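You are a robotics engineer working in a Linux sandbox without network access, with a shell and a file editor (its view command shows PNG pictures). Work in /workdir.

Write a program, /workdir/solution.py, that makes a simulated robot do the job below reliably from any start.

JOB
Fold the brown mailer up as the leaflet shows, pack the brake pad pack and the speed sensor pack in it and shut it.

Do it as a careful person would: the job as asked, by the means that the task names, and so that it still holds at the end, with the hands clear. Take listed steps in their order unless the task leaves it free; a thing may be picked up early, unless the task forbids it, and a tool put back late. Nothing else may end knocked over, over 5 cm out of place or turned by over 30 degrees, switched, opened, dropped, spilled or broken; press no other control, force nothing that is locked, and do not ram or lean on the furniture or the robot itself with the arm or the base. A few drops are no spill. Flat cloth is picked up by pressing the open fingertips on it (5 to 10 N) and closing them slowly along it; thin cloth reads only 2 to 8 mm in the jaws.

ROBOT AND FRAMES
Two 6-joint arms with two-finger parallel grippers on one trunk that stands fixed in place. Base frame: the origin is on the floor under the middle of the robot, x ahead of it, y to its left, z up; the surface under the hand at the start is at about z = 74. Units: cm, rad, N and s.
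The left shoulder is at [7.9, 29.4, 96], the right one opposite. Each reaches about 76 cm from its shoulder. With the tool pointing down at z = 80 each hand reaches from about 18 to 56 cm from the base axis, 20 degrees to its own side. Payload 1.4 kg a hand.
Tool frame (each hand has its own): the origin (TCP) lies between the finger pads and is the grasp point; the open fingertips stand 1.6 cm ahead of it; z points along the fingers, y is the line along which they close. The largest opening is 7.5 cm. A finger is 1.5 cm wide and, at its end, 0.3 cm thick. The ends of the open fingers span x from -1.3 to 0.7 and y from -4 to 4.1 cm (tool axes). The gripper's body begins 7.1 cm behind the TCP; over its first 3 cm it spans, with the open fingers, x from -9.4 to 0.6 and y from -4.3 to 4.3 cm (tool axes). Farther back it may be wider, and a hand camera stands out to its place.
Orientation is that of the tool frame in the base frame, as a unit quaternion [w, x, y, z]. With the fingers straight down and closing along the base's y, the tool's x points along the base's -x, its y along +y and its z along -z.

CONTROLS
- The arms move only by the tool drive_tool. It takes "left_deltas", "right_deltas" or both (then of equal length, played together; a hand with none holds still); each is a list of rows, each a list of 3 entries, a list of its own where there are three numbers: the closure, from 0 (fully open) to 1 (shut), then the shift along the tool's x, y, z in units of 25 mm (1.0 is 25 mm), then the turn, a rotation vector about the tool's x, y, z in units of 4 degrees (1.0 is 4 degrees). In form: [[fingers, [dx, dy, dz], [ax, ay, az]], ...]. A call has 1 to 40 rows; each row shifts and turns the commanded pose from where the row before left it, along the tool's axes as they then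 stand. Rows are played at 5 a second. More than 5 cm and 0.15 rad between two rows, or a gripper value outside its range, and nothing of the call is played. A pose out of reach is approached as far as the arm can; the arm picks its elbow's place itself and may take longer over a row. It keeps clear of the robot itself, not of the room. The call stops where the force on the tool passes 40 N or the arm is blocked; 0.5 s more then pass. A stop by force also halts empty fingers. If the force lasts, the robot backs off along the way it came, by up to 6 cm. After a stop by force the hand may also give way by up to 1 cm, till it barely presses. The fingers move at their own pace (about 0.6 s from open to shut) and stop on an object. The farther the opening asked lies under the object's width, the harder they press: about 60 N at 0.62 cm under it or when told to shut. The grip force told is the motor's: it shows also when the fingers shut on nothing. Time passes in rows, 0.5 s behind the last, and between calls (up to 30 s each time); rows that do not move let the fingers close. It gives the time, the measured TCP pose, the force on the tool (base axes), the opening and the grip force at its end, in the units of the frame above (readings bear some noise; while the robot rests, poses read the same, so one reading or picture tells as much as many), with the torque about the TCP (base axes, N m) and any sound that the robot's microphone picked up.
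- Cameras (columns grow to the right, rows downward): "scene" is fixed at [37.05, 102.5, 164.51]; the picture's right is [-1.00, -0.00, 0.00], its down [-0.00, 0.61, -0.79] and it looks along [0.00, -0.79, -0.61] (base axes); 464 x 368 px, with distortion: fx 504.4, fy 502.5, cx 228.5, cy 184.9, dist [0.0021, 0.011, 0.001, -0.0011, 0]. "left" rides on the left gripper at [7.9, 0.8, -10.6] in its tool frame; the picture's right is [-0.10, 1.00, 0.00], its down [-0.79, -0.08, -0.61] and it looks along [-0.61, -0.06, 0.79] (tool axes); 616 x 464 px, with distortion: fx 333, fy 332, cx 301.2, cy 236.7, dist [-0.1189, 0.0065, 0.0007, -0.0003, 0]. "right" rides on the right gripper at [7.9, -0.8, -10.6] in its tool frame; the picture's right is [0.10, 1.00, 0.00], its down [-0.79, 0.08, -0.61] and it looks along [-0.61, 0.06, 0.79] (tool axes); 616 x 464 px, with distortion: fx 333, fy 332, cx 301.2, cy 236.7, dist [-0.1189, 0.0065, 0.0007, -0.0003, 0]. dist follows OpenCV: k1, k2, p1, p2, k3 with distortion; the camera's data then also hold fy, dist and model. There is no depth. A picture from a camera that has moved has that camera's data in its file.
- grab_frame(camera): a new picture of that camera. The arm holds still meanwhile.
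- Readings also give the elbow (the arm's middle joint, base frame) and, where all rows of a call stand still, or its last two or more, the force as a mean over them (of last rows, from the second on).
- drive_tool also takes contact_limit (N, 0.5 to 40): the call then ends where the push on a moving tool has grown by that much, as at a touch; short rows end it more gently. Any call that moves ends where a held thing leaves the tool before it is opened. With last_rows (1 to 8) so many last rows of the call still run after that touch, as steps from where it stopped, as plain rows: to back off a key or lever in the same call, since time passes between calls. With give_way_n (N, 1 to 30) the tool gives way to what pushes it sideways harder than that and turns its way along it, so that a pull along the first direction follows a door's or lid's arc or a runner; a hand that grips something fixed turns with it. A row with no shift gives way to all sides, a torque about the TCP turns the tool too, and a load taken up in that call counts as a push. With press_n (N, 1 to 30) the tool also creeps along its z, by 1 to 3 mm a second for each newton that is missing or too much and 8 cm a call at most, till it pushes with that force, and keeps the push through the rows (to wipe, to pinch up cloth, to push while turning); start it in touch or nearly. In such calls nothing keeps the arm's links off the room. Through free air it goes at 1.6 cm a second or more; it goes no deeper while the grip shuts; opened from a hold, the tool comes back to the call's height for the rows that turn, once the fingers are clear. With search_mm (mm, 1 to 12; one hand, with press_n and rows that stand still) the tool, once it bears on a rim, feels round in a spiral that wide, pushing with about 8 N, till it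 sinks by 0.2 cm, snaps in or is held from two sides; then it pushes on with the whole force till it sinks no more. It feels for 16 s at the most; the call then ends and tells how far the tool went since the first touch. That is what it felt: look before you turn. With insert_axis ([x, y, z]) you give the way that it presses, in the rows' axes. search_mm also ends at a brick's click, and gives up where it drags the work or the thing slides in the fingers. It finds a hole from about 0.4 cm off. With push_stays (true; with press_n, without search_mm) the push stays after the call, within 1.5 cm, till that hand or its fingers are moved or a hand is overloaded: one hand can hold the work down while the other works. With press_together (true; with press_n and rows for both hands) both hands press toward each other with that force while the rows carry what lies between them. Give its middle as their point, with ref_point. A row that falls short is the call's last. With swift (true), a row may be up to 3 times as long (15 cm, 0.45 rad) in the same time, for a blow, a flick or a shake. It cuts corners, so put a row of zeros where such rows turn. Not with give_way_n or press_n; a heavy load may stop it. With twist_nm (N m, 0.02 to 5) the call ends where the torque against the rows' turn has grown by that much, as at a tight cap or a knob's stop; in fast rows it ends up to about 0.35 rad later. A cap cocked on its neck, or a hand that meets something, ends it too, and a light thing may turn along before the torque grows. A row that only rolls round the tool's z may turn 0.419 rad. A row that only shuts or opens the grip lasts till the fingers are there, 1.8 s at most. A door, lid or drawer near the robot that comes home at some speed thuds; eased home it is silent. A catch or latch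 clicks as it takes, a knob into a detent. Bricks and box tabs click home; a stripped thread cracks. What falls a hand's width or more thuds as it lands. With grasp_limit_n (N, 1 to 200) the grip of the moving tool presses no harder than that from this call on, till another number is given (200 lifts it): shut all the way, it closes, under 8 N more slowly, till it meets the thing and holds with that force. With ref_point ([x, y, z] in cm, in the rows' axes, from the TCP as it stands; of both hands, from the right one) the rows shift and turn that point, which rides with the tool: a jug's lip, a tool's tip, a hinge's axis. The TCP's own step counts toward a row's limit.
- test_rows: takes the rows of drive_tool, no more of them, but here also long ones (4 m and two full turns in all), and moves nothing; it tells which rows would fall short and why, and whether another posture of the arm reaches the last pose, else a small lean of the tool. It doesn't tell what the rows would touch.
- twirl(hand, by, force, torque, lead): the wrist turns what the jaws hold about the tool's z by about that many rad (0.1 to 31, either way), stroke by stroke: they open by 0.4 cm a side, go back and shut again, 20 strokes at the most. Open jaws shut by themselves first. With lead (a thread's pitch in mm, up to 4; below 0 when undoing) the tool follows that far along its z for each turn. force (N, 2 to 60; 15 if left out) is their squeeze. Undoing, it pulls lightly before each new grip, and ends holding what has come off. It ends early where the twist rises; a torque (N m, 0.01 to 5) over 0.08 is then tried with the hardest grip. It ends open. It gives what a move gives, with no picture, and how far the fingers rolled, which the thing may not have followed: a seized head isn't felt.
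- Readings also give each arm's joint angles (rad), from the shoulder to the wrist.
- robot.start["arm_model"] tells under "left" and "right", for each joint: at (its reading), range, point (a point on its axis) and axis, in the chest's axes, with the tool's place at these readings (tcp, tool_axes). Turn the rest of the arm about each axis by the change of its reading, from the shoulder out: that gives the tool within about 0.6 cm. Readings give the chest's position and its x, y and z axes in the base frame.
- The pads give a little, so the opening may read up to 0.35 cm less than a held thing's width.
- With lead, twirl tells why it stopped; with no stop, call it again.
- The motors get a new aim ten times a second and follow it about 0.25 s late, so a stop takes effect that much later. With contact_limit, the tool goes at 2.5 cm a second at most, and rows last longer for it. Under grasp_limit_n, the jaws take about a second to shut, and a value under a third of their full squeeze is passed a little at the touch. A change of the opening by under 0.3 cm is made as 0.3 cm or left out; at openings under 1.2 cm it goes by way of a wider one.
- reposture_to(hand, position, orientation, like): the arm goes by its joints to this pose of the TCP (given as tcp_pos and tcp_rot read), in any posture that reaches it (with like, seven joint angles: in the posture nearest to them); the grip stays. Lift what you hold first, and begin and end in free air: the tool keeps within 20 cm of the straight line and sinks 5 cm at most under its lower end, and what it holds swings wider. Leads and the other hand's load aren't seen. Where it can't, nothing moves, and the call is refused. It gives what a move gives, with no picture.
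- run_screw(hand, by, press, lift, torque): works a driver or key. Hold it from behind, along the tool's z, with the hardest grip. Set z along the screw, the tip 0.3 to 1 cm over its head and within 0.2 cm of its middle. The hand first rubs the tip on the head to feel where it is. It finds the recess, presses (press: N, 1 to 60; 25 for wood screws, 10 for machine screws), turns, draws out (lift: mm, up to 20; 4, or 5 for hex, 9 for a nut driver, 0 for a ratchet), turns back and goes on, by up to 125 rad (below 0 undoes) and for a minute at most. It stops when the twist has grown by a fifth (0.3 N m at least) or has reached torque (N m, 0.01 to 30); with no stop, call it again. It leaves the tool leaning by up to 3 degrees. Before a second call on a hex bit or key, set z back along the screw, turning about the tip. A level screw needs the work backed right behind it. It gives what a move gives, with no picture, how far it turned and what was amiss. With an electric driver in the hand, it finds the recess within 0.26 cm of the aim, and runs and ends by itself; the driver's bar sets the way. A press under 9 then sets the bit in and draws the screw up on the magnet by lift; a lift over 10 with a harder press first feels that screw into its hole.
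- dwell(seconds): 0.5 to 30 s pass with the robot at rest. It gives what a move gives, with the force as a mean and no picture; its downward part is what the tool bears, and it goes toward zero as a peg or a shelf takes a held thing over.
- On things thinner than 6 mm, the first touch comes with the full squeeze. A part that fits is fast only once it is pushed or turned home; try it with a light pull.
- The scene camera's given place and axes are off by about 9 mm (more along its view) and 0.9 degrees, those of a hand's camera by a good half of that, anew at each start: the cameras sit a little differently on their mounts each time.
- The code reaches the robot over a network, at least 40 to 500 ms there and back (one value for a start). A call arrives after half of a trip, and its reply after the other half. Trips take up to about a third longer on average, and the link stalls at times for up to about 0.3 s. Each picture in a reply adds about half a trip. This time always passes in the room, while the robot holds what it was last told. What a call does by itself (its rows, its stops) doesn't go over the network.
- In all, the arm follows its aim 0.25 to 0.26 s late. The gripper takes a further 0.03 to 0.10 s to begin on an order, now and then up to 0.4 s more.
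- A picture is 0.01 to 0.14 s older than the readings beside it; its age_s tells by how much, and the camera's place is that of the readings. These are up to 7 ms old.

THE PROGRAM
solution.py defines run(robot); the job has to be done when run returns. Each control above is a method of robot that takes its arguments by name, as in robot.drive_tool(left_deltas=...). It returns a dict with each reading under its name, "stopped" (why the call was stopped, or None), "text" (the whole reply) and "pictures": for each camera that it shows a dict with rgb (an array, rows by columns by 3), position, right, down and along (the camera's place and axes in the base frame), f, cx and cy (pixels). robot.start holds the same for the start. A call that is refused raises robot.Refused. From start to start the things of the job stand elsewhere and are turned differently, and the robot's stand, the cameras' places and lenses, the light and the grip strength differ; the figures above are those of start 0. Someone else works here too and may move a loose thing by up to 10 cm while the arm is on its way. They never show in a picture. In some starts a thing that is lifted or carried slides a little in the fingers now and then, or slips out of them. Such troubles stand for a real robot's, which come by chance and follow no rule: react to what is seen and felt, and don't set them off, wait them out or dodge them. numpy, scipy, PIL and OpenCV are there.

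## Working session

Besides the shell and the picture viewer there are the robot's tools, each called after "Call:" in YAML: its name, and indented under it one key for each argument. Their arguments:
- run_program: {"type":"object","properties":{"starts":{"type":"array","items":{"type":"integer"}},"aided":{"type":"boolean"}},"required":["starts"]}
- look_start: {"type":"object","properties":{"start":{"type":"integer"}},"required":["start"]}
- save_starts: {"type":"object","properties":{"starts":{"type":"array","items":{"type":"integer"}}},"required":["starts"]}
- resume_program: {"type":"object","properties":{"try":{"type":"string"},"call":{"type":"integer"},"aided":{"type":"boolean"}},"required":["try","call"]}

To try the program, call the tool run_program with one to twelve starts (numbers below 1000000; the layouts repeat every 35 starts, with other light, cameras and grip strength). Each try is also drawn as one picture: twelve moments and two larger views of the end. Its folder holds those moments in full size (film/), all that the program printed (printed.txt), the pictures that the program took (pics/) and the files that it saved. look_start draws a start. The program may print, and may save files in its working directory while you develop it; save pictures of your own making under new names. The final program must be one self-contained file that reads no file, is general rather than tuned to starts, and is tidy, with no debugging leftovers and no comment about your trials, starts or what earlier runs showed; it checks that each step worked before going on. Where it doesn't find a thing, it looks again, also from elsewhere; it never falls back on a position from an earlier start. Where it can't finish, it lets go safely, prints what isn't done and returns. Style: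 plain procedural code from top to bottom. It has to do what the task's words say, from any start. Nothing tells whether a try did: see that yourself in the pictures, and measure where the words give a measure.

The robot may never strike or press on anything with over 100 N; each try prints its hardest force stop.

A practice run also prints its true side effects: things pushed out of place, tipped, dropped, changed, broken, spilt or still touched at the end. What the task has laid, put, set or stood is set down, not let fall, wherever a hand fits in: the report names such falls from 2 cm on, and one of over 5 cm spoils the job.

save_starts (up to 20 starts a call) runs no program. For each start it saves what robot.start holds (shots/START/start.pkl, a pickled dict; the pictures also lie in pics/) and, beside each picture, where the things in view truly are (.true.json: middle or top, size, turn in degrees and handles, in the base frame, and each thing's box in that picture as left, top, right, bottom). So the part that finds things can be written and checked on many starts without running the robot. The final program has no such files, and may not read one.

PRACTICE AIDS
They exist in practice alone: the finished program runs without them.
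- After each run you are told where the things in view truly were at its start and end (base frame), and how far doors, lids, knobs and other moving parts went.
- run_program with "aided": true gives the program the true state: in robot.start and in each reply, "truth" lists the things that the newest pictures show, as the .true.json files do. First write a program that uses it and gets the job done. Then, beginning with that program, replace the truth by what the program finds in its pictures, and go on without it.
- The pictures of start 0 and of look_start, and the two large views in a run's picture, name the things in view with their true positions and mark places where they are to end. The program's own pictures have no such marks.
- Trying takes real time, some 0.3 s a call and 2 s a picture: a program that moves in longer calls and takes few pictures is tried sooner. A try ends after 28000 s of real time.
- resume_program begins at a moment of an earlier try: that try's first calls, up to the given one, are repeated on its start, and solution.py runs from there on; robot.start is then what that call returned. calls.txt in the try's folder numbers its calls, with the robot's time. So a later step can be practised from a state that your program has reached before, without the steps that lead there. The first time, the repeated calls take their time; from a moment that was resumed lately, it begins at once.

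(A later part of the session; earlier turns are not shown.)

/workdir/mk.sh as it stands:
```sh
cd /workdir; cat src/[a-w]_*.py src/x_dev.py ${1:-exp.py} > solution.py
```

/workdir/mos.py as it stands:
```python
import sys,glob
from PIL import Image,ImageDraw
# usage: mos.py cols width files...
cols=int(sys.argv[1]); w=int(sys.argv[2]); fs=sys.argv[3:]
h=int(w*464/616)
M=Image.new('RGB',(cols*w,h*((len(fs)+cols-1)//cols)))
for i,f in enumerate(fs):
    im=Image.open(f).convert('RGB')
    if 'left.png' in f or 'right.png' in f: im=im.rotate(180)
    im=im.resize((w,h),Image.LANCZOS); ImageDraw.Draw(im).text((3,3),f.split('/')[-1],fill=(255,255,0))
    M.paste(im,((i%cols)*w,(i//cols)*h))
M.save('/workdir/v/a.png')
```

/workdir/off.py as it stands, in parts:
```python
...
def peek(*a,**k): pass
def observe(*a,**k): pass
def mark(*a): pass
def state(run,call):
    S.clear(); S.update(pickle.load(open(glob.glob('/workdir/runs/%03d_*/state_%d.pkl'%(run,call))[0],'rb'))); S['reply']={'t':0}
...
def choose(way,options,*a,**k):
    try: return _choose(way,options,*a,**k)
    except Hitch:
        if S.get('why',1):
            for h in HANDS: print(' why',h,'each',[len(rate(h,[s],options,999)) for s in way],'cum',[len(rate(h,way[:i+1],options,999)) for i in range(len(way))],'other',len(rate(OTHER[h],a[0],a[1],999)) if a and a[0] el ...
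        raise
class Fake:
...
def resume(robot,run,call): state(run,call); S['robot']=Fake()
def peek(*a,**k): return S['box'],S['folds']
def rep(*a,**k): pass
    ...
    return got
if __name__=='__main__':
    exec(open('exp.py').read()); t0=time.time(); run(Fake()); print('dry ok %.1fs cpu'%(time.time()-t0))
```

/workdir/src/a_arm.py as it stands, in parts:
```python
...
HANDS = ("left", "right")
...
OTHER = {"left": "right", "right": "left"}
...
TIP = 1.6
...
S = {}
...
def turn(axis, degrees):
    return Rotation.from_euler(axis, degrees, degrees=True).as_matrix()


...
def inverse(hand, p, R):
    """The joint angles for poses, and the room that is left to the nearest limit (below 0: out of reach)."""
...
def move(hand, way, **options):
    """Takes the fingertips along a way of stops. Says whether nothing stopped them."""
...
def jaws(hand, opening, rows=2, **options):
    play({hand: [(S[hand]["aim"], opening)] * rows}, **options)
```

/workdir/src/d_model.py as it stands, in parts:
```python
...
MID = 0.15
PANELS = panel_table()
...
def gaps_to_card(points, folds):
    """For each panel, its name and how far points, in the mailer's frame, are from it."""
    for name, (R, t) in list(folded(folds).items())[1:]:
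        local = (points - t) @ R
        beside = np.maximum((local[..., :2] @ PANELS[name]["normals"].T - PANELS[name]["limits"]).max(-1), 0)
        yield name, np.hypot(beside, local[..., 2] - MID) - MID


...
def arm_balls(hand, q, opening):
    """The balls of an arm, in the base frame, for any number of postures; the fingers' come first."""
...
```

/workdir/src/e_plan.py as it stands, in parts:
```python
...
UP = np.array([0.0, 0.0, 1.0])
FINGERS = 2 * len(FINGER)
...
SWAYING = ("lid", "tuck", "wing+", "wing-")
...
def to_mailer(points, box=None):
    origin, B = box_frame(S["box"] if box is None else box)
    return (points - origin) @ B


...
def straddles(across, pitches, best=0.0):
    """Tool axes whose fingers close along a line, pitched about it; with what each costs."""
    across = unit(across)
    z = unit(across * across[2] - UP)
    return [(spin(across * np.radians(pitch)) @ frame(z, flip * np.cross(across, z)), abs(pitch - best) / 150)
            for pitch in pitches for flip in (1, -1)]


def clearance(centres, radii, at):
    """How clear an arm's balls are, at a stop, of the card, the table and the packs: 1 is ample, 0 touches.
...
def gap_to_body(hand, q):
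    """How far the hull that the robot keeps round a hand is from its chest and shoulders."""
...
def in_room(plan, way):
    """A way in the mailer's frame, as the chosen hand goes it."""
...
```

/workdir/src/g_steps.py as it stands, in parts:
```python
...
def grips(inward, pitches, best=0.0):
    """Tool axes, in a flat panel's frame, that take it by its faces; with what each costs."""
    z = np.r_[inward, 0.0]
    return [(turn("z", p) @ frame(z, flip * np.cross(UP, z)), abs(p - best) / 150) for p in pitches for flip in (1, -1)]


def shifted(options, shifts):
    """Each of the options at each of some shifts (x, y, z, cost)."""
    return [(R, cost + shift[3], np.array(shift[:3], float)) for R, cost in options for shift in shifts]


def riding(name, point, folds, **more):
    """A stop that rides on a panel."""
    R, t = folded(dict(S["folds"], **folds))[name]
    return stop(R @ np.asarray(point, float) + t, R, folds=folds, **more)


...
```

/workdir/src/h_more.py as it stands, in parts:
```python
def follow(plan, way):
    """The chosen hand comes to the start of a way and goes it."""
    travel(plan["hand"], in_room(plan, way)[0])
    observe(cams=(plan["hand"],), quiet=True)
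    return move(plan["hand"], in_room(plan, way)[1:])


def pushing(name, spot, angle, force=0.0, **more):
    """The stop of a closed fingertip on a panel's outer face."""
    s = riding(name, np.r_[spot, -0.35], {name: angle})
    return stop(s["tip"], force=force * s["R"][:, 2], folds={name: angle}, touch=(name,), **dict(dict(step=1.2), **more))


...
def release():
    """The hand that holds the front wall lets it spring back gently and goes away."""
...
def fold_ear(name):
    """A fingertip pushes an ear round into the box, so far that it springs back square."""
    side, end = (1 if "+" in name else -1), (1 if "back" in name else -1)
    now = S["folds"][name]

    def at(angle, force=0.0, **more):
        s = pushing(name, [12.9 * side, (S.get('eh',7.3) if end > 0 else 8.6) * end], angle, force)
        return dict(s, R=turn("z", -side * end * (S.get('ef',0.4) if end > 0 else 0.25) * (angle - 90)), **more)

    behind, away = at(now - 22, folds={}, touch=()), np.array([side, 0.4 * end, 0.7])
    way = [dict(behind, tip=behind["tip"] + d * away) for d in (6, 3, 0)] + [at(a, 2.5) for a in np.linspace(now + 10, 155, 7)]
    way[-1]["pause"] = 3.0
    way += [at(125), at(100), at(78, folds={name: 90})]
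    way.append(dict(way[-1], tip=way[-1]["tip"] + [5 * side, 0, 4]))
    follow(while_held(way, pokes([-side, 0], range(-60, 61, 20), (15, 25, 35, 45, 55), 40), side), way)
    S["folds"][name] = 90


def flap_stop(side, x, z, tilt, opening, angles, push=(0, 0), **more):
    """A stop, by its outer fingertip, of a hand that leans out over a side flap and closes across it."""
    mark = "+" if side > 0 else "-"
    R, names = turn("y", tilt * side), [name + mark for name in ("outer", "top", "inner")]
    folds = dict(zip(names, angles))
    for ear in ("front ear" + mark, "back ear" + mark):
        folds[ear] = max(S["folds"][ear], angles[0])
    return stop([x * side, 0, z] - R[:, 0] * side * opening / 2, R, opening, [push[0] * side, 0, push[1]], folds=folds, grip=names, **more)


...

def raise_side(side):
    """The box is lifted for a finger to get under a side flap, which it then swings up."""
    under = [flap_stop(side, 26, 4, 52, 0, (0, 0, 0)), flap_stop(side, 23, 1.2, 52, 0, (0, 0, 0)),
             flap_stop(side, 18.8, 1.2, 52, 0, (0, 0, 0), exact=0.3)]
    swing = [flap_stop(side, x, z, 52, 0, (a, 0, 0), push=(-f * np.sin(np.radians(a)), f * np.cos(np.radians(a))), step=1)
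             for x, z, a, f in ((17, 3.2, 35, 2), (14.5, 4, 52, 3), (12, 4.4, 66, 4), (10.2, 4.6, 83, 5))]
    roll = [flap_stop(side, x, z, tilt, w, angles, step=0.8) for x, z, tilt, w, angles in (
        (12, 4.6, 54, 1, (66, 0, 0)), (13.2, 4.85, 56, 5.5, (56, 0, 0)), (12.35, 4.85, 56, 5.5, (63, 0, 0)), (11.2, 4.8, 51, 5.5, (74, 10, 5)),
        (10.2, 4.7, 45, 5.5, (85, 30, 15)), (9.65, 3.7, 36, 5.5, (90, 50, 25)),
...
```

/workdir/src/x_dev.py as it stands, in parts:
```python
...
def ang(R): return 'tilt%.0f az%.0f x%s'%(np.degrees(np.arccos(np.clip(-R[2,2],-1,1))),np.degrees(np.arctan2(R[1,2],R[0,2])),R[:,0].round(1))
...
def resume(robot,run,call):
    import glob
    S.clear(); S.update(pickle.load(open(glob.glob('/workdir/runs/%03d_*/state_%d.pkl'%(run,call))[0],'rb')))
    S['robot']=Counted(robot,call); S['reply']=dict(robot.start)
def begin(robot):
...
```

```bash
cd /workdir; head -48 runs/047*/printed.txt | cut -c1-170; ls runs/047*/pics/*.png | head -40 | tr '\n' ' '
```

```text
t249 plan left 1.00 tilt90 az100 x[1.  0.2 0. ] 
t270   TRUE  [ 40.52   0.08 233.47] e0.06 front=88 back=79 fe+=-12 be+=-5 fe-=-12 be-=-5
t270 plan left 1.00 tilt90 az90 x[-1.  0.  0.] 
t290   TRUE  [ 39.57   0.27 269.51] e0.06 front=87 back=78 fe+=-12 be+=-5 fe-=-12 be-=-5
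t293   TRUE  [ 39.56   0.27 269.51] e0.10 front?=86 back?=78 fe+=-12 be+=-5 fe-=-12 be-=-5
t293 MARK carried call 164
t293 plan right 0.65 tilt55 az140 x[-0.3 -0.8 -0.4] | other [-6.  0.  0.] tilt90 az70 x[-0.9  0.3  0. ]
t313 [15.23  9.38  3.41] r tip [15.3   9.42  3.04] pull [  9 -47  30 -34  16 -25] F [ 3.32 14.74 -5.1 ] op 0.0
t315 [12.23  8.18  1.31] r tip [12.4   8.11  0.9 ] pull [ 11 -38  10 -17   2 -12] F [ 2.26 11.13 -5.4 ] op 0.0
t316 [12.93  6.17  1.73] r tip [13.14  4.12  1.18] pull [  1 -37  15 -58  -8 -53] F [ 2.01  7.72 -4.9 ] op 0.0
t316   TRUE  [ 39.11   0.08 268.5 ] e0.12 front=89 back=78 fe+=-12 be+=25 fe-=-12 be-=-5
t317 [12.64  4.52  2.07] r tip [12.23  2.14  1.9 ] pull [ 12 -31  17 -81 -27 -54] F [ 1.81  7.52 -6.1 ] op 0.0
t317   TRUE  [ 39.11   0.09 268.53] e0.13 front=89 back=77 fe+=-12 be+=10 fe-=-12 be-=-5
t318 [11.66  3.15  2.36] r tip [10.85  0.93  2.05] pull [  9 -34   9 -60 -34 -41] F [ 0.12  6.5  -5.6 ] op 0.0
t318   TRUE  [ 39.11   0.08 268.54] e0.12 front=89 back=77 fe+=-12 be+=10 fe-=-12 be-=-5
t320 [10.18  2.32  2.53] r tip [9.38 1.04 2.62] pull [ 13 -31  15 -57 -46 -38] F [-0.37  5.4  -6.3 ] op 0.0
t320   TRUE  [ 39.11   0.08 268.54] e0.12 front=89 back=77 fe+=-12 be+=10 fe-=-12 be-=-5
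t321 [8.48 2.17 2.56] r tip [7.49 1.65 3.1 ] pull [  9 -30  11 -41 -48 -37] F [-0.86  4.69 -6.5 ] op 0.0
t321   TRUE  [ 39.1    0.08 268.55] e0.12 front=89 back=77 fe+=-12 be+=10 fe-=-12 be-=-5
t322 [6.88 2.74 2.44] r tip [6.34 3.35 3.66] pull [ 11  27   3 -20 -29 -20] F [2.07 2.13 5.3 ] op 0.0
t322   TRUE  [ 39.11   0.08 268.54] e0.12 front=89 back=77 fe+=-12 be+=10 fe-=-12 be-?=-5
t327 [5.68 3.93 2.19] r tip [5.33 5.18 3.54] pull [  8  24 -18  24 -20 -12] F [ 3.55 -3.86  4.3 ] op 0.0
t327   TRUE  [ 39.11   0.09 268.56] e0.05 front=89 back=77 fe+=-12 be+=10 fe-=-12 be-=-5
t328 [7.17 2.58 2.48] r tip [7.65 2.62 2.42] pull [ -3 -24   4  22  34  26] F [-3.55  3.76 -7.9 ] op 0.0
t328   TRUE  [ 39.1    0.08 268.55] e0.12 front=89 back=77 fe+=-12 be+=10 fe-=-12 be-=-5
t330 [8.82 2.14 2.57] r tip [9.41 2.84 2.87] pull [  3 -22 -22  32  36  27] F [-0.87 -2.61 -7.5 ] op 0.0
t330   TRUE  [ 39.1    0.08 268.55] e0.12 front=89 back=77 fe+=-12 be+=10 fe-=-12 be-=-5
t331 [10.3   2.35  2.52] r tip [10.77  3.01  2.7 ] pull [  2  24 -19  37  30  25] F [ 0.07 -5.7   4.8 ] op 0.0
t331   TRUE  [ 39.11   0.08 268.5 ] e0.12 front=89 back=77 fe+=-12 be+=10 fe-=-12 be-=-5
t333 [15.3   2.35  6.52] r tip [15.5   2.65  6.61] pull [ -3 -28 -17  27  23  13] F [-2.38 -1.53 -6.1 ] op 0.0
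t333   TRUE  [ 39.11   0.08 268.5 ] e0.12 front=89 back=77 fe+=-12 be+=10 fe-=-12 be-=-5
t333   TRUE back ear+ [ 39.11   0.08 268.5 ] e0.12 front=89 back=77 fe+=-12 be+=10 fe-=-12 be-=-5
t333 MARK back ear+ call 203
t346 plan left 0.64 tilt55 az40 x[ 0.3 -0.8 -0.4] | other [6. 0. 0.] tilt90 az110 x[0.9 0.3 0. ]
t372   TRUE back ear- [ 38.79   0.15 268.73] e0.09 front=88 back?=71 fe+=-12 be+=10 fe-=-12 be-=91
t372 MARK back ear- call 219
t372 plan left 0.78 tilt45 az0 x[ 0.6 -0.5  0.6] | other [6. 0. 0.] tilt90 az110 x[0.9 0.3 0. ]
t389   TRUE front ear- [ 38.86   0.11 268.35] e0.14 front=88 back?=70 fe+=-12 be+=10 fe-=98 be-=91
t389 MARK front ear- call 226
t404 plan right 0.67 tilt25 az160 x[-0.7 -0.7  0.2] | other [-6.  0.  0.] tilt90 az70 x[-0.9  0.3  0. ]
t434   TRUE front ear+ [ 38.38   0.08 266.34] e0.06 front=89 back=70 fe+=98 be+=10 fe-=98 be-=91
t434 MARK front ear+ call 246
t434 plan right 0.07 tilt10 az90 x[ 0.  -1.  -0.2] | other [-6.  0.  0.] tilt90 az70 x[-0.9  0.3  0. ]
t450   TRUE down [ 37.49   1.29 266.67] e0.13 front=88 back=71 fe+=98 be+=10 outer+=5 top+=6 inner+=6 fe-=98 be-=91
t452   TRUE  [ 37.49   1.29 266.66] e0.14 front=88 back=69 fe+=98 be+=10 outer+=6 top+=33 inner+=13 fe-=98 be-=91
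t453   TRUE  [ 37.49   1.29 266.7 ] e0.08 front=88 back=69 fe+=98 be+=11 outer+=6 top+=83 inner+=12 fe-=98 be-=91
t455   TRUE  [ 37.5    1.28 266.67] e0.07 front=88 back=62 fe+=98 be+=12 outer+=7 top+=110 inner+=12 fe-=98 be-=91
t456   TRUE  [ 37.49   1.27 266.67] e0.07 front=88 back=62 fe+=98 be+=12 top+=59 fe-=98 be-=91
runs/047_start0/pics/153_right.png runs/047_start0/pics/156_left.png runs/047_start0/pics/173_scene.png runs/047_start0/pics/174_left.png runs/047_start0/pics/175_right.png runs/047_start0/pics/177_left.png runs/047_start0/pics/191_scene.png runs/047_start0/pics/192_left.png runs/047_start0/pics/193_right.png runs/047_start0/pics/195_scene.png runs/047_start0/pics/196_left.png runs/047_start0/pics/197_right.png runs/047_start0/pics/199_left.png runs/047_start0/pics/210_right.png runs/047_start0/pics/214_left.png runs/047_start0/pics/216_left.png runs/047_start0/pics/218_left.png runs/047_start0/pics/220_left.png runs/047_start0/pics/222_left.png runs/047_start0/pics/224_left.png runs/047_start0/pics/226_left.png runs/047_start0/pics/229_left.png runs/047_start0/pics/231_left.png runs/047_start0/pics/233_left.png runs/047_start0/pics/235_left.png runs/047_start0/pics/236_scene.png runs/047_start0/pics/237_left.png runs/047_start0/pics/238_right.png runs/047_start0/pics/245_right.png runs/047_start0/pics/250_left.png runs/047_start0/pics/254_scene.png runs/047_start0/pics/255_left.png runs/047_start0/pics/256_right.png runs/047_start0/pics/258_left.png runs/047_start0/pics/261_scene.png runs/047_start0/pics/262_left.png runs/047_start0/pics/263_right.png runs/047_start0/pics/269_left.png runs/047_start0/pics/279_right.png runs/047_start0/pics/283_scene.png 
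```

```bash
cd /workdir; python3 - <<'E'
p='src/h_more.py'; s=open(p).read()
s=s.replace('''        s = pushing(name, [12.9 * side, (S.get('eh',7.3) if end > 0 else 8.6) * end], angle, force)
        return dict(s, R=turn("z", -side * end * (S.get('ef',0.4) if end > 0 else 0.25) * (angle - 90)), **more)
''','''        s = pushing(name, [12.4 * side, (7.8 if end > 0 else 8.6) * end], angle, force * (0.3 + angle / 230))
        return dict(s, R=turn("z", -side * end * 0.3 * (angle - 90)), **more)
''')
s=s.replace('''[at(a, 2.5) for a in np.linspace(now + 10, 155, 7)]''','''[at(a, 2.0) for a in np.linspace(now + 10, 160, 7)]''')
a=s.index('def raise_side')
s=s[:a]+'''def on_ear(side, back, out=0.0, down=0.0, **more):
    name = "back ear" + ("+" if side > 0 else "-")
    return riding(name, [side * (11.3 + out), 8.7 + out, MID], {"back": back}, force=-down * UP, grip=(name,), sway=0.03, **more)


def raise_side(side):
    """The box is lifted for a finger to get under a side flap, which it then swings up."""
    under = [flap_stop(side, 26, 4, 52, 0, (0, 0, 0)), flap_stop(side, 23, 1.2, 52, 0, (0, 0, 0)),
             flap_stop(side, 18.8, 1.2, 52, 0, (0, 0, 0), exact=0.3)]
    swing = [flap_stop(side, x, z, 52, 0, (a, 0, 0), push=(-f * np.sin(np.radians(a)), f * np.cos(np.radians(a))), step=1)
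             for x, z, a, f in ((17, 3.2, 35, 2), (14.5, 4, 52, 3), (12, 4.4, 66, 4), (10.2, 4.6, 83, 5))]
    roll = [flap_stop(side, x, z, tilt, w, angles, step=0.8) for x, z, tilt, w, angles in (
        (12, 4.6, 54, 1, (66, 0, 0)), (13.2, 4.85, 56, 5.5, (56, 0, 0)), (12.35, 4.85, 56, 5.5, (63, 0, 0)), (11.2, 4.8, 51, 5.5, (74, 10, 5)),
        (10.2, 4.7, 45, 5.5, (85, 30, 15)), (9.65, 3.7, 36, 5.5, (90, 50, 25)),
        (9.6, 2.8, 20, 4.5, (90, 70, 45)), (9.6, 2.0, 8, 3, (90, 80, 70)), (9.5, 1.6, 0, 1.4, (90, 90, 90)))]
    release()
    rest = S["folds"]["back"]
    way = [dict(s, folds=dict(s["folds"], back=92), sway=0.03) for s in under + swing + roll]
    reach = [on_ear(-side, rest, 5, opening=3.5), on_ear(-side, rest, opening=3.5, exact=0.15), on_ear(-side, rest, rows=4, pause=0.2)]
    firm = on_ear(-side, 92, down=14)
    plan = choose(way, straddles([1, 0, 0], range(-40, 41, 10)), [firm] * len(way) + reach,
                  shifted(grips([0, -1], [side * p for p in range(25, 61, 5)], side * 45), [(0, 0, 0, 0)]))
    hold = plan["other"]
    follow(hold, reach + [on_ear(-side, rest, down=6), firm])
    observe('held'); rep(hold['hand'])
    follow(plan, under[:2])
    move(hold["hand"], in_room(hold, [on_ear(-side, 88), on_ear(-side, 88, box=np.r_[S["box"], 4.5])]))
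    peek('lifted')
    move(plan["hand"], in_room(plan, under[2:]))
    move(hold["hand"], in_room(hold, [on_ear(-side, 88, exact=0.15), firm]))
    S['box']=peek('down')[0]
    for s in in_room(plan, swing):
        move(plan["hand"], [s]); peek(cams=(hold['hand'],))
    observe('up')
    S['plan']=plan
    mark('up')
    for s in in_room(plan, roll):
        move(plan["hand"], [s]); peek(cams=(hold['hand'],)); rep(plan['hand'])
    jaws(plan["hand"], 0, 4)
    observe('rolled'); mark('rolled')
'''
open(p,'w').write(s)
E
cat > exp.py <<'E'
def run(robot):
    resume(robot,47,164)
    for n in ('back ear+','front ear+','back ear-','front ear-'):
        fold_ear(n); observe(n); mark(n)
    if min(S['folds'][n] for n in PANELS if 'ear' in n)<84: return
    raise_side(1)
E
python3 off.py && sh mk.sh
```

```text
t0 plan right 0.19 tilt55 az140 x[-0.6 -0.8 -0. ] | other [-6.  0.  0.] tilt90 az60 x[-0.9  0.5  0. ]
t30 plan right 0.30 tilt35 az160 x[-0.3 -0.9 -0. ] | other [-6.  0.  0.] tilt90 az60 x[-0.9  0.5  0. ]
 why left each [111, 80, 23, 47, 57, 65, 76, 77, 65, 47, 72, 76, 81, 176] cum [111, 69, 14, 6, 3, 3, 3, 3, 1, 1, 1, 1, 1, 1] other 0
 why right each [0, 0, 0, 0, 0, 0, 1, 11, 14, 21, 14, 6, 1, 0] cum [0, 0, 0, 0, 0, 0, 0, 0, 0, 0, 0, 0, 0, 0] other 1
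t61 plan left 0.19 tilt55 az40 x[ 0.6 -0.8  0. ] | other [6. 0. 0.] tilt90 az120 x[0.9 0.5 0. ]
t91 plan left 0.30 tilt45 az0 x[-0.7  0.  -0.7] | other [6. 0. 0.] tilt90 az120 x[0.9 0.5 0. ]
t124 plan right 0.28 tilt40 az90 x[ 0.  -0.8 -0.6] | other [0. 0. 0.] tilt90 az-40 x[-0.6 -0.8  0. ]
dry ok 3.3s cpu
```

Call:
resume_program:
  try: "047_start0"
  call: 164
  aided: true

```text
start 0: the program crashed; ended at 371 s after 71 calls; force stops 0; side effects: none; picture: runs/048_start0/film.png
truly, at the start (base frame, cm): brown mailer middle [40.3, 8.5, 74.1], turned 168.0 degrees; brake pad pack middle [36.1, 30.3, 74.8], turned 172.0 degrees; brown mailer inside top [40.3, 8.1, 74.3], turned 168.0 degrees; speed sensor pack middle [41.0, -34.0, 74.8], turned -33.0 degrees; brown mailer lid middle [36.9, -8.1, 74.1], turned to -0.0 degrees (shut 90.0, open 0.0); brown mailer right lid wing middle [26.8, -6.1, 74.1], turned to 0.0 degrees (shut 90.0, open 0.0); brown mailer tuck flap middle [35.3, -16.0, 74.1], turned to -0.0 degrees (shut 90.0, open 0.0); brown mailer back wall middle [38.6, 0.1, 74.1], turned to -0.0 degrees (shut 90.0, open 0.0); brown mailer right front ear middle [30.8, 19.0, 74.1], turned to -0.0 degrees (shut 90.0, open 0.0); brown mailer right back ear middle [27.4, 2.5, 74.1], turned to 0.0 degrees (shut 90.0, open 0.0); brown mailer front wall middle [42.1, 16.8, 74.1], turned to 0.0 degrees (shut 90.0, open 0.0); brown mailer left lid wing middle [47.0, -10.3, 74.1], turned to 0.0 degrees (shut 90.0, open 0.0); brown mailer right outer wall middle [28.3, 10.9, 74.1], turned to -0.0 degrees (shut 90.0, open 0.0); brown mailer right wall top middle [25.2, 11.6, 74.1], turned to -0.0 degrees (shut 90.0, open 0.0); brown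 mailer right inner wall middle [22.1, 12.2, 74.1], turned to 0.0 degrees (shut 90.0, open 0.0); brown mailer left back ear middle [49.9, -2.1, 74.1], turned to 0.0 degrees (shut 90.0, open 0.0)
truly, at the end (base frame, cm): brown mailer middle [38.5, -0.2, 74.1], turned -92.0 degrees; brake pad pack middle [36.1, 30.3, 74.8], turned 172.0 degrees; brown mailer inside top [38.9, -0.2, 74.3], turned -92.0 degrees; speed sensor pack middle [41.0, -34.0, 74.8], turned -33.0 degrees; brown mailer left front ear middle [32.7, 11.5, 76.9], turned to -12.3 degrees (shut 90.0, open 0.0); brown mailer right inner wall middle [37.7, -18.9, 74.2], turned to 0.9 degrees (shut 90.0, open 0.0); brown mailer left inner wall middle [39.2, 18.4, 74.2], turned to -0.0 degrees (shut 90.0, open 0.0); brown mailer right wall top middle [37.8, -15.7, 74.2], turned to -1.0 degrees (shut 90.0, open 0.0); brown mailer left wall top middle [39.1, 15.3, 74.2], turned to 0.0 degrees (shut 90.0, open 0.0); brown mailer right front ear middle [34.8, -8.7, 77.0], turned to 98.6 degrees (shut 90.0, open 0.0); brown mailer right lid wing middle [47.2, -10.9, 85.0], turned to 0.4 degrees (shut 90.0, open 0.0); brown mailer left lid wing middle [48.1, 9.7, 85.0], turned to 0.7 degrees (shut 90.0, open 0.0); brown mailer left outer wall middle [39.0, 12.0, 74.2], turned to 0.4 degrees (shut 90.0, open 0.0); brown mailer right outer wall middle [38.0, -12.5, 74.2], turned to 0.3 degrees (shut 90.0, open 0.0); brown mailer right back ear middle [42.3, -9.6, 77.6], turned to 84.9 degrees (shut 90.0, open 0.0); brown mailer left back ear middle [45.7, 11.0, 76.7], turned to -5.4 degrees (shut 90.0, open 0.0)
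truly, parts that move: brown mailer lid turns from 90 (shut) to 0 (open) degrees: -0 at the start, -0 to 1.1 on the way, 0.7 at the end; brown mailer right lid wing turns from 90 (shut) to 0 (open) degrees: 0 at the start, 0 to 0.4 on the way, 0.4 at the end; brown mailer tuck flap turns from 90 (shut) to 0 (open) degrees: -0 at the start, -0 to -0 on the way, -0 at the end; brown mailer back wall turns from 90 (shut) to 0 (open) degrees: -0 at the start, -0 to 85.4 on the way, 71.5 at the end; brown mailer right front ear turns from 90 (shut) to 0 (open) degrees: -0 at the start, -12.4 to 172 on the way, 98.6 at the end; brown mailer right back ear turns from 90 (shut) to 0 (open) degrees: 0 at the start, -5.4 to 150.2 on the way, 84.9 at the end; brown mailer front wall turns from 90 (shut) to 0 (open) degrees: 0 at the start, 0 to 89.8 on the way, 88.1 at the end; brown mailer left lid wing turns from 90 (shut) to 0 (open) degrees: 0 at the start, 0 to 0.7 on the way, 0.7 at the end
37  29] F [ 3.59 -7.37  1.8 ] op 0.0
t343   TRUE  [ 38.92   0.08 267.87] e0.12 front=89 back?=71 lid?=2 fe+=74 be+=85 fe-=-12 be-=-5
t344 [ 8.55 -2.31  3.17] r tip [ 8.49 -2.1   3.16] pull [ 15  25 -28  33  42  22] F [ 3.71 -7.86  1.  ] op 0.0
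t344   TRUE  [ 38.91   0.06 267.85] e0.11 front=89 back=71 fe+=104 be+=85 fe-=-12 be-=-5
t346 [ 7.05 -2.88  3.16] r tip [ 7.04 -2.98  3.14] pull [ 17  25 -24  38  -2  21] F [ 4.59 -7.53  1.1 ] op 0.0
t346   TRUE  [ 38.92   0.07 267.86] e0.12 front=89 back=71 fe+=139 be+=85 fe-=-12 be-=-5
t350 [ 5.98 -4.08  3.13] r tip [ 6.27 -4.21  3.18] pull [ 17  28 -15  42   9  11] F [ 4.51 -5.33  2.5 ] op 0.0
t350   TRUE  [ 38.9    0.08 267.78] e0.12 front=89 back=71 fe+=172 be+=85 fe-=-12 be-=-5
t351 [ 7.46 -2.64  3.16] r tip [ 7.69 -2.71  3.06] pull [ -1 -35  16 -36  14 -30] F [-2.64  8.7  -2.6 ] op 0.0
t351   TRUE  [ 38.89   0.07 267.71] e0.12 front=89 back=71 fe+=126 be+=85 fe-=-12 be-=-5
t353 [ 8.9  -2.28  3.17] r tip [ 9.15 -2.22  3.13] pull [ -2 -32  16 -33 -18 -29] F [-2.76  9.3  -3.6 ] op 0.0
t353   TRUE  [ 38.88   0.07 267.74] e0.12 front=89 back?=72 fe+=99 be+=85 fe-=-12 be-=-5
t354 [10.2  -2.49  3.17] r tip [10.46 -2.46  3.11] pull [ -3 -36  25 -45 -17 -32] F [-1.32  8.26 -2.9 ] op 0.0
t354   TRUE  [ 38.88   0.08 267.73] e0.12 front=89 back?=72 fe+=99 be+=85 fe-=-12 be-=-5
t356 [15.2  -2.49  7.17] r tip [15.3  -2.29  7.36] pull [ -2 -21  -6  27  18  19] F [-0.57  4.48 -3.8 ] op 0.0
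t356   TRUE  [ 38.89   0.08 267.79] e0.12 front=89 back?=72 fe+=99 be+=85 fe-=-12 be-=-5
t356   TRUE front ear+ [ 38.89   0.08 267.79] e0.12 front=89 back?=72 fe+=99 be+=85 fe-=-12 be-=-5
t356 MARK front ear+ call 230
Traceback (most recent call last):
  File "solution.py", line 1098, in run
    fold_ear(n); observe(n); mark(n)
    ~~~~~~~~^^^
  File "solution.py", line 955, in fold_ear
    follow(while_held(way, pokes([-side, 0], range(-60, 61, 20), (15, 25, 35, 45, 55), 40), side), way)
           ~~~~~~~~~~^^^^^^^^^^^^^^^^^^^^^^^^^^^^^^^^^^^^^^^^^^^^^^^^^^^^^^^^^^^^^^^^^^^^^^^^^^^^
  File "solution.py", line 934, in while_held
    plan = choose(way, options, holding + reach, choices)
  File "solution.py", line 662, in choose
    raise Hitch("the hands find no room for this")
<run_path>.Hitch: the hands find no room for this
```

```bash
cd /workdir; sed -i "s/    S\['robot'\]=Counted(robot,call); S\['reply'\]=dict(robot.start)/    S['robot']=Counted(robot,call); S['reply']=dict(robot.start); S['verbose']=0/" src/x_dev.py
cat >> off.py <<'E'
def explain(hand,way,options,top=2):
    """per stop: joint room, body gap, card clearance (and which) for the best options"""
    res=[]
    for o in options:
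        row=[]
        for s in in_room(dict(axes=o[0],shift=o[2] if len(o)>2 else np.zeros(3)),way):
            q,room=inverse(hand,s['tip']-TIP*s['R'][:,2],s['R'])
            row.append((q,(room-.03)/.15,(gap_to_body(hand,q)-.8-np.linalg.norm(s['force'])/8)/2.5,s))
        if min(min(r[1],r[2]) for r in row)<-1.5: continue
        cl=[clearance(*arm_balls(hand,r[0],r[3]['opening']),r[3]) for r in row]
        res.append((min(min(r[1],r[2],c) for r,c in zip(row,cl)),o,row,cl))
    for sc,o,row,cl in sorted(res,key=lambda r:-r[0])[:top]:
        out=[]
        for k,(r,c) in enumerate(zip(row,cl)):
            if min(r[1],r[2],c)<max(sc+.3,.5):
                if c<min(r[1],r[2]):
                    C,rad=arm_balls(hand,r[0],r[3]['opening']); at=r[3]; worst=(9,)
                    for n in list(PANELS):
                        if n in at.get('grip',()) or n in at.get('touch',()): continue
                        g=dict(gaps_to_card(to_mailer(C,at.get('box')),dict(S['folds'],**at.get('folds',{}))))[n]-rad
                        if n in SWAYING: g=g-at.get('sway',.1)*np.maximum(C[:,2]-77,0)
                        g=g/np.where(np.arange(len(rad))<FINGERS,.5,1.3); i=g.argmin()
                        worst=min(worst,(g[i],n,'fing' if i<FINGERS else 'body' if i<FINGERS+14 else 'cam' if i<FINGERS+17 else 'arm'))
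                    out.append('%d:%.1f %s'%(k,c,'/'.join(worst[1:]) if worst[0]<c+.05 else 'touched/table'))
                else: out.append('%d:%s%.1f'%(k,'joint' if r[1]<r[2] else 'chest',min(r[1],r[2]))+(' q%s'%r[0][3:].round(1) if r[1]<r[2] else ''))
        print(' %s %.2f %s |'%(hand,sc,ang(o[0])),'; '.join(out))
def why(f,top=2):
    global choose
    old=choose
    def choose(way,options,ow=None,oo=None,hands=HANDS):
        for h in hands: explain(h,way,options,top)
        if ow:
            print(' other:')
            for h in hands: explain(OTHER[h],ow,oo,1)
        raise Planned
    try: f()
    except Planned: pass
    choose=old
E
python3 - <<'E'
s=open('/workdir/off.py').read()
a=s.index("if __name__=='__main__':"); b=s.index('def explain')
open('/workdir/off.py','w').write(s[:a]+s[b:]+s[a:b])
E
cat > t.py <<'E'
from off import *
state(48,230); S['robot']=Fake(); S.pop('hold')
why(lambda: fold_ear('back ear-'),3)
why(lambda: fold_ear('front ear-'),3)
S['folds'].update({'back ear-':90,'front ear-':95})
why(lambda: raise_side(1),3)
E
python3 t.py
```

```text
 left -0.01 tilt55 az40 x[ 0.6 -0.8  0. ] | 2:-0.0 back ear-/fing; 3:0.5 touched/table
 left -0.08 tilt45 az40 x[ 0.6 -0.8  0. ] | 2:0.0 back ear-/fing; 3:0.3 touched/table; 4:-0.1 touched/table
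 left -0.11 tilt35 az20 x[ 0.7 -0.7  0.3] | 0:joint0.1 q[ 1.5 -0.6  0.2]; 2:0.1 wing-/body; 3:-0.1 touched/table; 9:0.5 wing-/body
 other:
 right 3.00 tilt90 az90 x[1. 0. 0.] | 0:chest3.0; 1:chest3.0; 2:chest3.0; 3:chest3.0; 4:chest3.0; 5:chest3.0; 6:chest3.0; 7:chest3.0; 8:chest3.0; 9:chest3.0; 10:chest3.0; 11:chest3.0; 12:chest3.0; 13:chest3.0; 15:3.3 front ear-/body; 16:3.3 front ear-/body
 left 2.89 tilt90 az80 x[-1.   0.2  0. ] | 0:chest2.9; 1:chest2.9; 2:chest2.9; 3:chest2.9; 4:chest2.9; 5:chest2.9; 6:chest2.9; 7:chest2.9; 8:chest2.9; 9:chest2.9; 10:chest2.9; 11:chest2.9; 12:chest2.9; 13:chest2.9
 left 0.94 tilt35 az-20 x[-0.8  0.3 -0.6] | 8:0.9 lid/arm; 9:1.0 tuck/arm; 10:1.1 lid/arm
 left 0.81 tilt35 az0 x[-0.8  0.  -0.6] | 0:chest0.8; 1:chest1.1
 left 0.73 tilt25 az0 x[-0.9  0.  -0.4] | 9:0.7 touched/table
 other:
 right 3.00 tilt90 az90 x[1. 0. 0.] | 0:chest3.0; 1:chest3.0; 2:chest3.0; 3:chest3.0; 4:chest3.0; 5:chest3.0; 6:chest3.0; 7:chest3.0; 8:chest3.0; 9:chest3.0; 10:chest3.0; 11:chest3.0; 12:chest3.0; 13:chest3.0; 15:3.3 front ear-/body; 16:3.3 front ear-/body
 left 2.89 tilt90 az80 x[-1.   0.2  0. ] | 0:chest2.9; 1:chest2.9; 2:chest2.9; 3:chest2.9; 4:chest2.9; 5:chest2.9; 6:chest2.9; 7:chest2.9; 8:chest2.9; 9:chest2.9; 10:chest2.9; 11:chest2.9; 12:chest2.9; 13:chest2.9
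 right 0.00 tilt40 az90 x[ 0.  -0.8 -0.6] | 5:0.3 touched/table; 7:0.4 touched/table; 15:0.0 front ear+/fing
 right -0.31 tilt30 az90 x[ 0.  -0.9 -0.5] | 12:-0.3 wing+/fing; 13:-0.2 lid/fing; 14:0.0 lid/fing; 15:-0.0 front ear+/fing
 right -2.93 tilt30 az-90 x[ 0.  -0.9  0.5] | 0:joint-1.4 q[1.7 0.7 0.7]; 1:joint-0.7 q[1.6 0.7 0.6]; 2:-0.2 touched/table; 3:joint-0.1 q[1.5 0.8 0.5]; 4:joint0.1 q[1.5 0.8 0.4]; 5:joint0.3 q[1.5 0.9 0.4]; 6:-0.4 wing+/body; 7:joint0.1 q[1.5 0.9 0.4]; 8:-2.9 wing+/fing; 9:-2.9 wing+/fing; 10:-2.9 wing+/fing; 11:-2.8 wing+/fing; 12:-2.6 lid/fing; 13:-2.3 lid/fing; 14:-2.0 lid/fing; 15:-1.8 back/fing
 other:
 right 1.35 tilt90 az-40 x[-0.6 -0.8  0. ] | 0:1.4 front ear-/fing; 1:1.4 front ear-/fing; 2:1.4 front ear-/fing; 3:1.4 front ear-/fing; 4:1.4 front ear-/fing; 5:1.4 front ear-/fing; 6:1.4 front ear-/fing; 7:1.4 front ear-/fing; 8:1.4 front ear-/fing; 9:1.4 front ear-/fing; 10:1.4 front ear-/fing; 11:1.4 front ear-/fing; 12:1.4 front ear-/fing; 13:1.4 front ear-/fing; 14:1.4 front ear-/fing; 15:1.4 front ear-/fing; 17:1.4 wing-/fing; 18:1.4 wing-/fing
 left 1.35 tilt90 az-40 x[-0.6 -0.8  0. ] | 0:1.4 front ear-/fing; 1:1.4 front ear-/fing; 2:1.4 front ear-/fing; 3:1.4 front ear-/fing; 4:1.4 front ear-/fing; 5:1.4 front ear-/fing; 6:1.4 front ear-/fing; 7:1.4 front ear-/fing; 8:1.4 front ear-/fing; 9:1.4 front ear-/fing; 10:1.4 front ear-/fing; 11:1.4 front ear-/fing; 12:1.4 front ear-/fing; 13:1.4 front ear-/fing; 14:1.4 front ear-/fing; 15:1.4 front ear-/fing; 17:1.4 wing-/fing; 18:1.4 wing-/fing
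```

```bash
cd /workdir; python3 - <<'E'
p='src/h_more.py'; s=open(p).read()
s=s.replace('''at(now - 22, folds={}, touch=())''','''at(now - 34, folds={}, touch=())''')
s=s.replace('''[at(a, 2.0) for a in np.linspace(now + 10, 160, 7)]''','''[at(a, 2.2 + 0.4 * end) for a in np.linspace(now + 10, 160 + 4 * end, 7)]''')
s=s.replace('''    way[-1]["pause"] = 3.0
''','''    way[3]["grip"] = way[4]["grip"] = (name,)
    way[-1]["pause"] = 3.0
''')
s=s.replace('''        folds[ear] = max(S["folds"][ear], angles[0])
''','''        folds[ear] = max(S["folds"][ear], angles[0])
        names += [ear] * (angles[0] > 80)
''')
open(p,'w').write(s)
E
cat > exp.py <<'E'
def run(robot):
    resume(robot,48,230)
    for n in ('back ear-','front ear-'):
        fold_ear(n); observe(n); mark(n)
    if min(S['folds'][n] for n in PANELS if 'ear' in n)<83: return
    raise_side(1)
E
python3 off.py && sh mk.sh
```

```text
 why left each [90, 61, 11, 62, 79, 86, 106, 102, 90, 68, 97, 104, 108, 195] cum [90, 48, 6, 5, 5, 5, 5, 5, 5, 3, 3, 3, 3, 3] other 0
 why right each [0, 0, 0, 0, 0, 0, 1, 14, 24, 29, 21, 6, 1, 0] cum [0, 0, 0, 0, 0, 0, 0, 0, 0, 0, 0, 0, 0, 0] other 1
t10 plan left 0.40 tilt55 az40 x[ 0.3 -0.8 -0.4] | other [6. 0. 0.] tilt90 az110 x[0.9 0.3 0. ]
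t41 plan left 0.83 tilt25 az20 x[ 0.3 -0.9  0. ] | other [6. 0. 0.] tilt90 az110 x[0.9 0.3 0. ]
t72 plan right 0.28 tilt40 az90 x[ 0.  -0.8 -0.6] | other [0. 0. 0.] tilt90 az-40 x[-0.6 -0.8  0. ]
dry ok 2.3s cpu
```

Call:
resume_program:
  try: "048_start0"
  call: 230
  aided: true

```text
start 0: the program ran to its end; ended at 484 s after 84 calls; force stops 0; side effects: mailer left back ear is still touched; mailer right inner is still touched; picture: runs/049_start0/film.png
truly, at the start (base frame, cm): brown mailer middle [40.3, 8.5, 74.1], turned 168.0 degrees; brake pad pack middle [36.1, 30.3, 74.8], turned 172.0 degrees; brown mailer inside top [40.3, 8.1, 74.3], turned 168.0 degrees; speed sensor pack middle [41.0, -34.0, 74.8], turned -33.0 degrees; brown mailer lid middle [36.9, -8.1, 74.1], turned to -0.0 degrees (shut 90.0, open 0.0); brown mailer right lid wing middle [26.8, -6.1, 74.1], turned to 0.0 degrees (shut 90.0, open 0.0); brown mailer tuck flap middle [35.3, -16.0, 74.1], turned to -0.0 degrees (shut 90.0, open 0.0); brown mailer back wall middle [38.6, 0.1, 74.1], turned to -0.0 degrees (shut 90.0, open 0.0); brown mailer right front ear middle [30.8, 19.0, 74.1], turned to -0.0 degrees (shut 90.0, open 0.0); brown mailer right back ear middle [27.4, 2.5, 74.1], turned to 0.0 degrees (shut 90.0, open 0.0); brown mailer front wall middle [42.1, 16.8, 74.1], turned to 0.0 degrees (shut 90.0, open 0.0); brown mailer left lid wing middle [47.0, -10.3, 74.1], turned to 0.0 degrees (shut 90.0, open 0.0); brown mailer right outer wall middle [28.3, 10.9, 74.1], turned to -0.0 degrees (shut 90.0, open 0.0); brown mailer right wall top middle [25.2, 11.6, 74.1], turned to -0.0 degrees (shut 90.0, open 0.0); brown mailer right inner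 wall middle [22.1, 12.2, 74.1], turned to 0.0 degrees (shut 90.0, open 0.0); brown mailer left back ear middle [49.9, -2.1, 74.1], turned to 0.0 degrees (shut 90.0, open 0.0)
truly, at the end (base frame, cm): brown mailer middle [41.5, 3.2, 74.1], turned -77.0 degrees; brake pad pack middle [36.1, 30.3, 74.8], turned 172.0 degrees; speed sensor pack middle [41.0, -34.0, 74.8], turned -33.0 degrees; brown mailer left back ear middle [42.5, 12.6, 76.8], turned to 89.6 degrees (shut 90.0, open 0.0); brown mailer left front ear middle [36.4, 10.9, 77.0], turned to 97.9 degrees (shut 90.0, open 0.0); brown mailer left outer wall middle [38.8, 15.1, 74.2], turned to 0.6 degrees (shut 90.0, open 0.0); brown mailer right wall top middle [44.4, -9.3, 79.2], turned to 19.0 degrees (shut 90.0, open 0.0); brown mailer left wall top middle [38.1, 18.3, 74.2], turned to 0.0 degrees (shut 90.0, open 0.0); brown mailer right inner wall middle [44.5, -9.6, 82.4], turned to 12.8 degrees (shut 90.0, open 0.0); brown mailer right outer wall middle [44.0, -7.6, 76.5], turned to 54.5 degrees (shut 90.0, open 0.0); brown mailer left lid wing middle [44.3, 14.4, 85.5], turned to 0.6 degrees (shut 90.0, open 0.0); brown mailer right front ear middle [40.3, -6.1, 77.0], turned to 94.5 degrees (shut 90.0, open 0.0); brown mailer back wall middle [46.9, 4.4, 77.1], turned to 92.4 degrees (shut 90.0, open 0.0); brown mailer left inner wall middle [37.4, 21.4, 74.2], turned to -0.0 degrees (shut 90.0, open 0.0); brown mailer right back ear middle [46.5, -5.0, 76.8], turned to 89.0 degrees (shut 90.0, open 0.0); brown mailer front wall middle [35.9, 1.9, 77.0], turned to 87.9 degrees (shut 90.0, open 0.0)
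truly, parts that move: brown mailer lid turns from 90 (shut) to 0 (open) degrees: -0 at the start, -0.5 to 0.9 on the way, -0.5 at the end; brown mailer right lid wing turns from 90 (shut) to 0 (open) degrees: 0 at the start, 0 to 1 on the way, 1 at the end; brown mailer tuck flap turns from 90 (shut) to 0 (open) degrees: -0 at the start, -0 to -0 on the way, -0 at the end; brown mailer back wall turns from 90 (shut) to 0 (open) degrees: -0 at the start, -0 to 92.5 on the way, 92.4 at the end; brown mailer right front ear turns from 90 (shut) to 0 (open) degrees: -0 at the start, -12.4 to 172 on the way, 94.5 at the end; brown mailer right back ear turns from 90 (shut) to 0 (open) degrees: 0 at the start, -5.4 to 150.2 on the way, 89 at the end; brown mailer front wall turns from 90 (shut) to 0 (open) degrees: 0 at the start, 0 to 89.8 on the way, 87.9 at the end; brown mailer left lid wing turns from 90 (shut) to 0 (open) degrees: 0 at the start, 0 to 0.7 on the way, 0.6 at the end
nner+=2 fe-=98 be-=84
t459   TRUE  [ 41.38   0.41 283.26] e0.12 front?=88 back=92 fe+=94 be+=89 outer+=69 top+=5 inner+=-4 fe-=98 be-=84
t461   TRUE  [ 41.15   0.48 281.9 ] e0.07 front?=89 back=92 fe+=94 be+=89 outer+=80 top+=-13 inner+=-8 fe-=98 be-=85
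t461   TRUE up [ 41.16   0.48 281.88] e0.07 front=88 back=92 fe+=94 be+=89 outer+=80 top+=-13 inner+=-8 fe-=98 be-=85
t461 MARK up call 292
t463   TRUE  [ 41.16   0.48 281.89] e0.11 front=88 back=92 fe+=94 be+=89 outer+=65 top+=-2 fe-=98 be-=85
t463  r tip [12.35  0.13  4.69] pull [  2  15 -24  35  27  14] F [-1.55 -5.91  4.8 ] op 0.9
t464   TRUE  [ 40.97   0.45 281.14] e0.47 base=2 front=88 back=92 lid?=3 fe+=94 be+=89 outer+=78 top+=-8 inner+=-9 fe-=98 be-=86 outer-=2
t464  r tip [12.64 -0.58  4.65] pull [ 16 -67   0 -20  69 -46] F [  3.1   6.5 -13.1] op 5.46
t466   TRUE  [ 40.91   0.43 280.77] e0.47 base=2 front=88 back=92 lid?=3 fe+=94 be+=89 outer+=78 top+=-9 inner+=-9 fe-=98 be-=86 outer-=2
t466  r tip [12.55 -0.69  4.73] pull [ 35 -59  -1 -59  69 -46] F [  6.22   6.25 -11.1 ] op 5.46
t468   TRUE  [ 41.14   0.77 282.01] e0.77 base=2 front=88 back=92 lid?=4 fe+=94 be+=89 outer+=72 top+=-2 inner+=-2 fe-=98 be-=86 outer-=2
t468  r tip [13.01  0.01  5.05] pull [ 70 -40 -35  -8  37 -10] F [13.45 -6.51 -6.8 ] op 5.42
t470   TRUE  [ 41.42   1.74 282.71] e0.67 base=2 front?=88 back=92 lid?=3 fe+=94 be+=89 outer+=64 top+=7 inner+=5 fe-=98 be-=86 outer-=2
t470  r tip [13.01  0.56  5.08] pull [ 83 -27 -41   1  72  -9] F [18.02 -6.14 -5.6 ] op 5.39
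t473   TRUE  [ 41.73   2.87 284.  ] e0.12 front?=88 back=92 fe+=94 be+=89 outer+=62 top+=9 inner+=7 fe-=98 be-=87
t473  r tip [13.53  1.25  4.72] pull [102  -8 -39   6  91 -18] F [20.46 -7.17  0.  ] op 5.39
t475   TRUE  [ 41.72   2.91 283.95] e0.12 front=88 back=92 fe+=94 be+=89 outer+=63 top+=9 inner+=6 fe-=98 be-=88
t475  r tip [14.61  0.35  2.9 ] pull [ 99  45 -45 -16 130 -22] F [ 22.62 -12.93   9.3 ] op 4.62
t479   TRUE  [ 41.52   2.92 282.81] e0.09 front=88 back=92 fe+=94 be+=89 outer+=61 top+=10 inner+=8 fe-=98 be-=89
t479  r tip [14.92 -0.07  2.03] pull [ 93  44 -43 -23 121  -8] F [ 22.51 -11.99   9.  ] op 2.91
t481   TRUE  [ 41.53   3.11 282.86] e0.09 front=88 back=92 fe+=94 be+=89 outer+=56 top+=17 inner+=12 fe-=98 be-=89
t481  r tip [15.7  -0.11  2.32] pull [102  64 -53 -39 150  -9] F [ 25.32 -13.71  13.4 ] op 1.4
t483   TRUE rolled [ 41.53   3.18 282.85] e0.12 front=88 back=92 fe+=94 be+=89 outer+=55 top+=19 inner+=13 fe-=98 be-=90
t483 MARK rolled call 314
```

```bash
cd /workdir; head -20 runs/049*/printed.txt | cut -c1-170; ls runs/049*/pics/*.png | sed 's/.*\///' | tr '\n' ' '
```

```text
t370 plan left 0.40 tilt55 az40 x[ 0.3 -0.8 -0.4] | other [6. 0. 0.] tilt90 az110 x[0.9 0.3 0. ]
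t396   TRUE back ear- [ 38.2    0.11 267.78] e0.13 front=89 back?=66 fe+=94 be+=85 fe-=-12 be-=94
t396 MARK back ear- call 246
t396 plan left 0.81 tilt25 az0 x[ 0.5 -0.9  0.2] | other [6. 0. 0.] tilt90 az110 x[0.9 0.3 0. ]
t412   TRUE front ear- [ 38.23   0.09 267.53] e0.14 front=89 back?=66 fe+=94 be+=85 fe-=98 be-=94
t412 MARK front ear- call 253
t424 plan right 0.28 tilt40 az90 x[ 0.  -0.8 -0.6] | other [0. 0. 0.] tilt90 az-40 x[-0.6 -0.8  0. ]
t435   TRUE held [ 38.27  -0.65 267.99] e0.09 front=88 back=92 fe+=94 be+=85 fe-=98 be-=91
t435  l tip [-9.62  2.79  2.61] pull [ -4  89  56 158 -38 -18] F [ 0.75 -1.47 17.4 ] op 0.19
t446   TRUE lifted [ 38.02  -1.79 273.55] e5.34 base=8 front=88 back=74 fe+=94 be+?=85 fe-=98 be-=86
t454   TRUE down [ 40.16  -0.04 275.77] e0.07 front=88 back=92 fe+=94 be+?=85 outer+=6 top+=7 inner+=6 fe-=98 be-=89
t456   TRUE  [ 41.34   0.32 282.96] e0.09 front=88 back=92 fe+=94 be+?=85 outer+=11 top+=22 inner+=13 fe-=98 be-=84
t458   TRUE  [ 41.39   0.42 283.32] e0.11 front=88 back=92 fe+=94 be+=88 outer+=41 top+=13 inner+=2 fe-=98 be-=84
t459   TRUE  [ 41.38   0.41 283.26] e0.12 front?=88 back=92 fe+=94 be+=89 outer+=69 top+=5 inner+=-4 fe-=98 be-=84
t461   TRUE  [ 41.15   0.48 281.9 ] e0.07 front?=89 back=92 fe+=94 be+=89 outer+=80 top+=-13 inner+=-8 fe-=98 be-=85
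t461   TRUE up [ 41.16   0.48 281.88] e0.07 front=88 back=92 fe+=94 be+=89 outer+=80 top+=-13 inner+=-8 fe-=98 be-=85
t461 MARK up call 292
t463   TRUE  [ 41.16   0.48 281.89] e0.11 front=88 back=92 fe+=94 be+=89 outer+=65 top+=-2 fe-=98 be-=85
t463  r tip [12.35  0.13  4.69] pull [  2  15 -24  35  27  14] F [-1.55 -5.91  4.8 ] op 0.9
t464   TRUE  [ 40.97   0.45 281.14] e0.47 base=2 front=88 back=92 lid?=3 fe+=94 be+=89 outer+=78 top+=-8 inner+=-9 fe-=98 be-=86 outer-=2
270_right.png 277_right.png 283_left.png 286_scene.png 287_left.png 288_right.png 290_left.png 293_scene.png 294_left.png 295_right.png 301_left.png 309_scene.png 310_left.png 311_right.png 313_right.png 316_scene.png 324_scene.png 326_left.png 328_left.png 330_left.png 332_left.png 333_scene.png 334_left.png 335_right.png 337_left.png 339_left.png 341_left.png 343_left.png 345_left.png 347_left.png 349_left.png 351_left.png 353_left.png 355_scene.png 356_left.png 357_right.png 
```

```bash
cd /workdir; P=runs/049_start0/pics; python3 mos.py 3 500 $P/309_scene.png $P/310_left.png $P/316_scene.png $P/334_left.png $P/335_right.png $P/339_left.png
```

```text
(no output)
```

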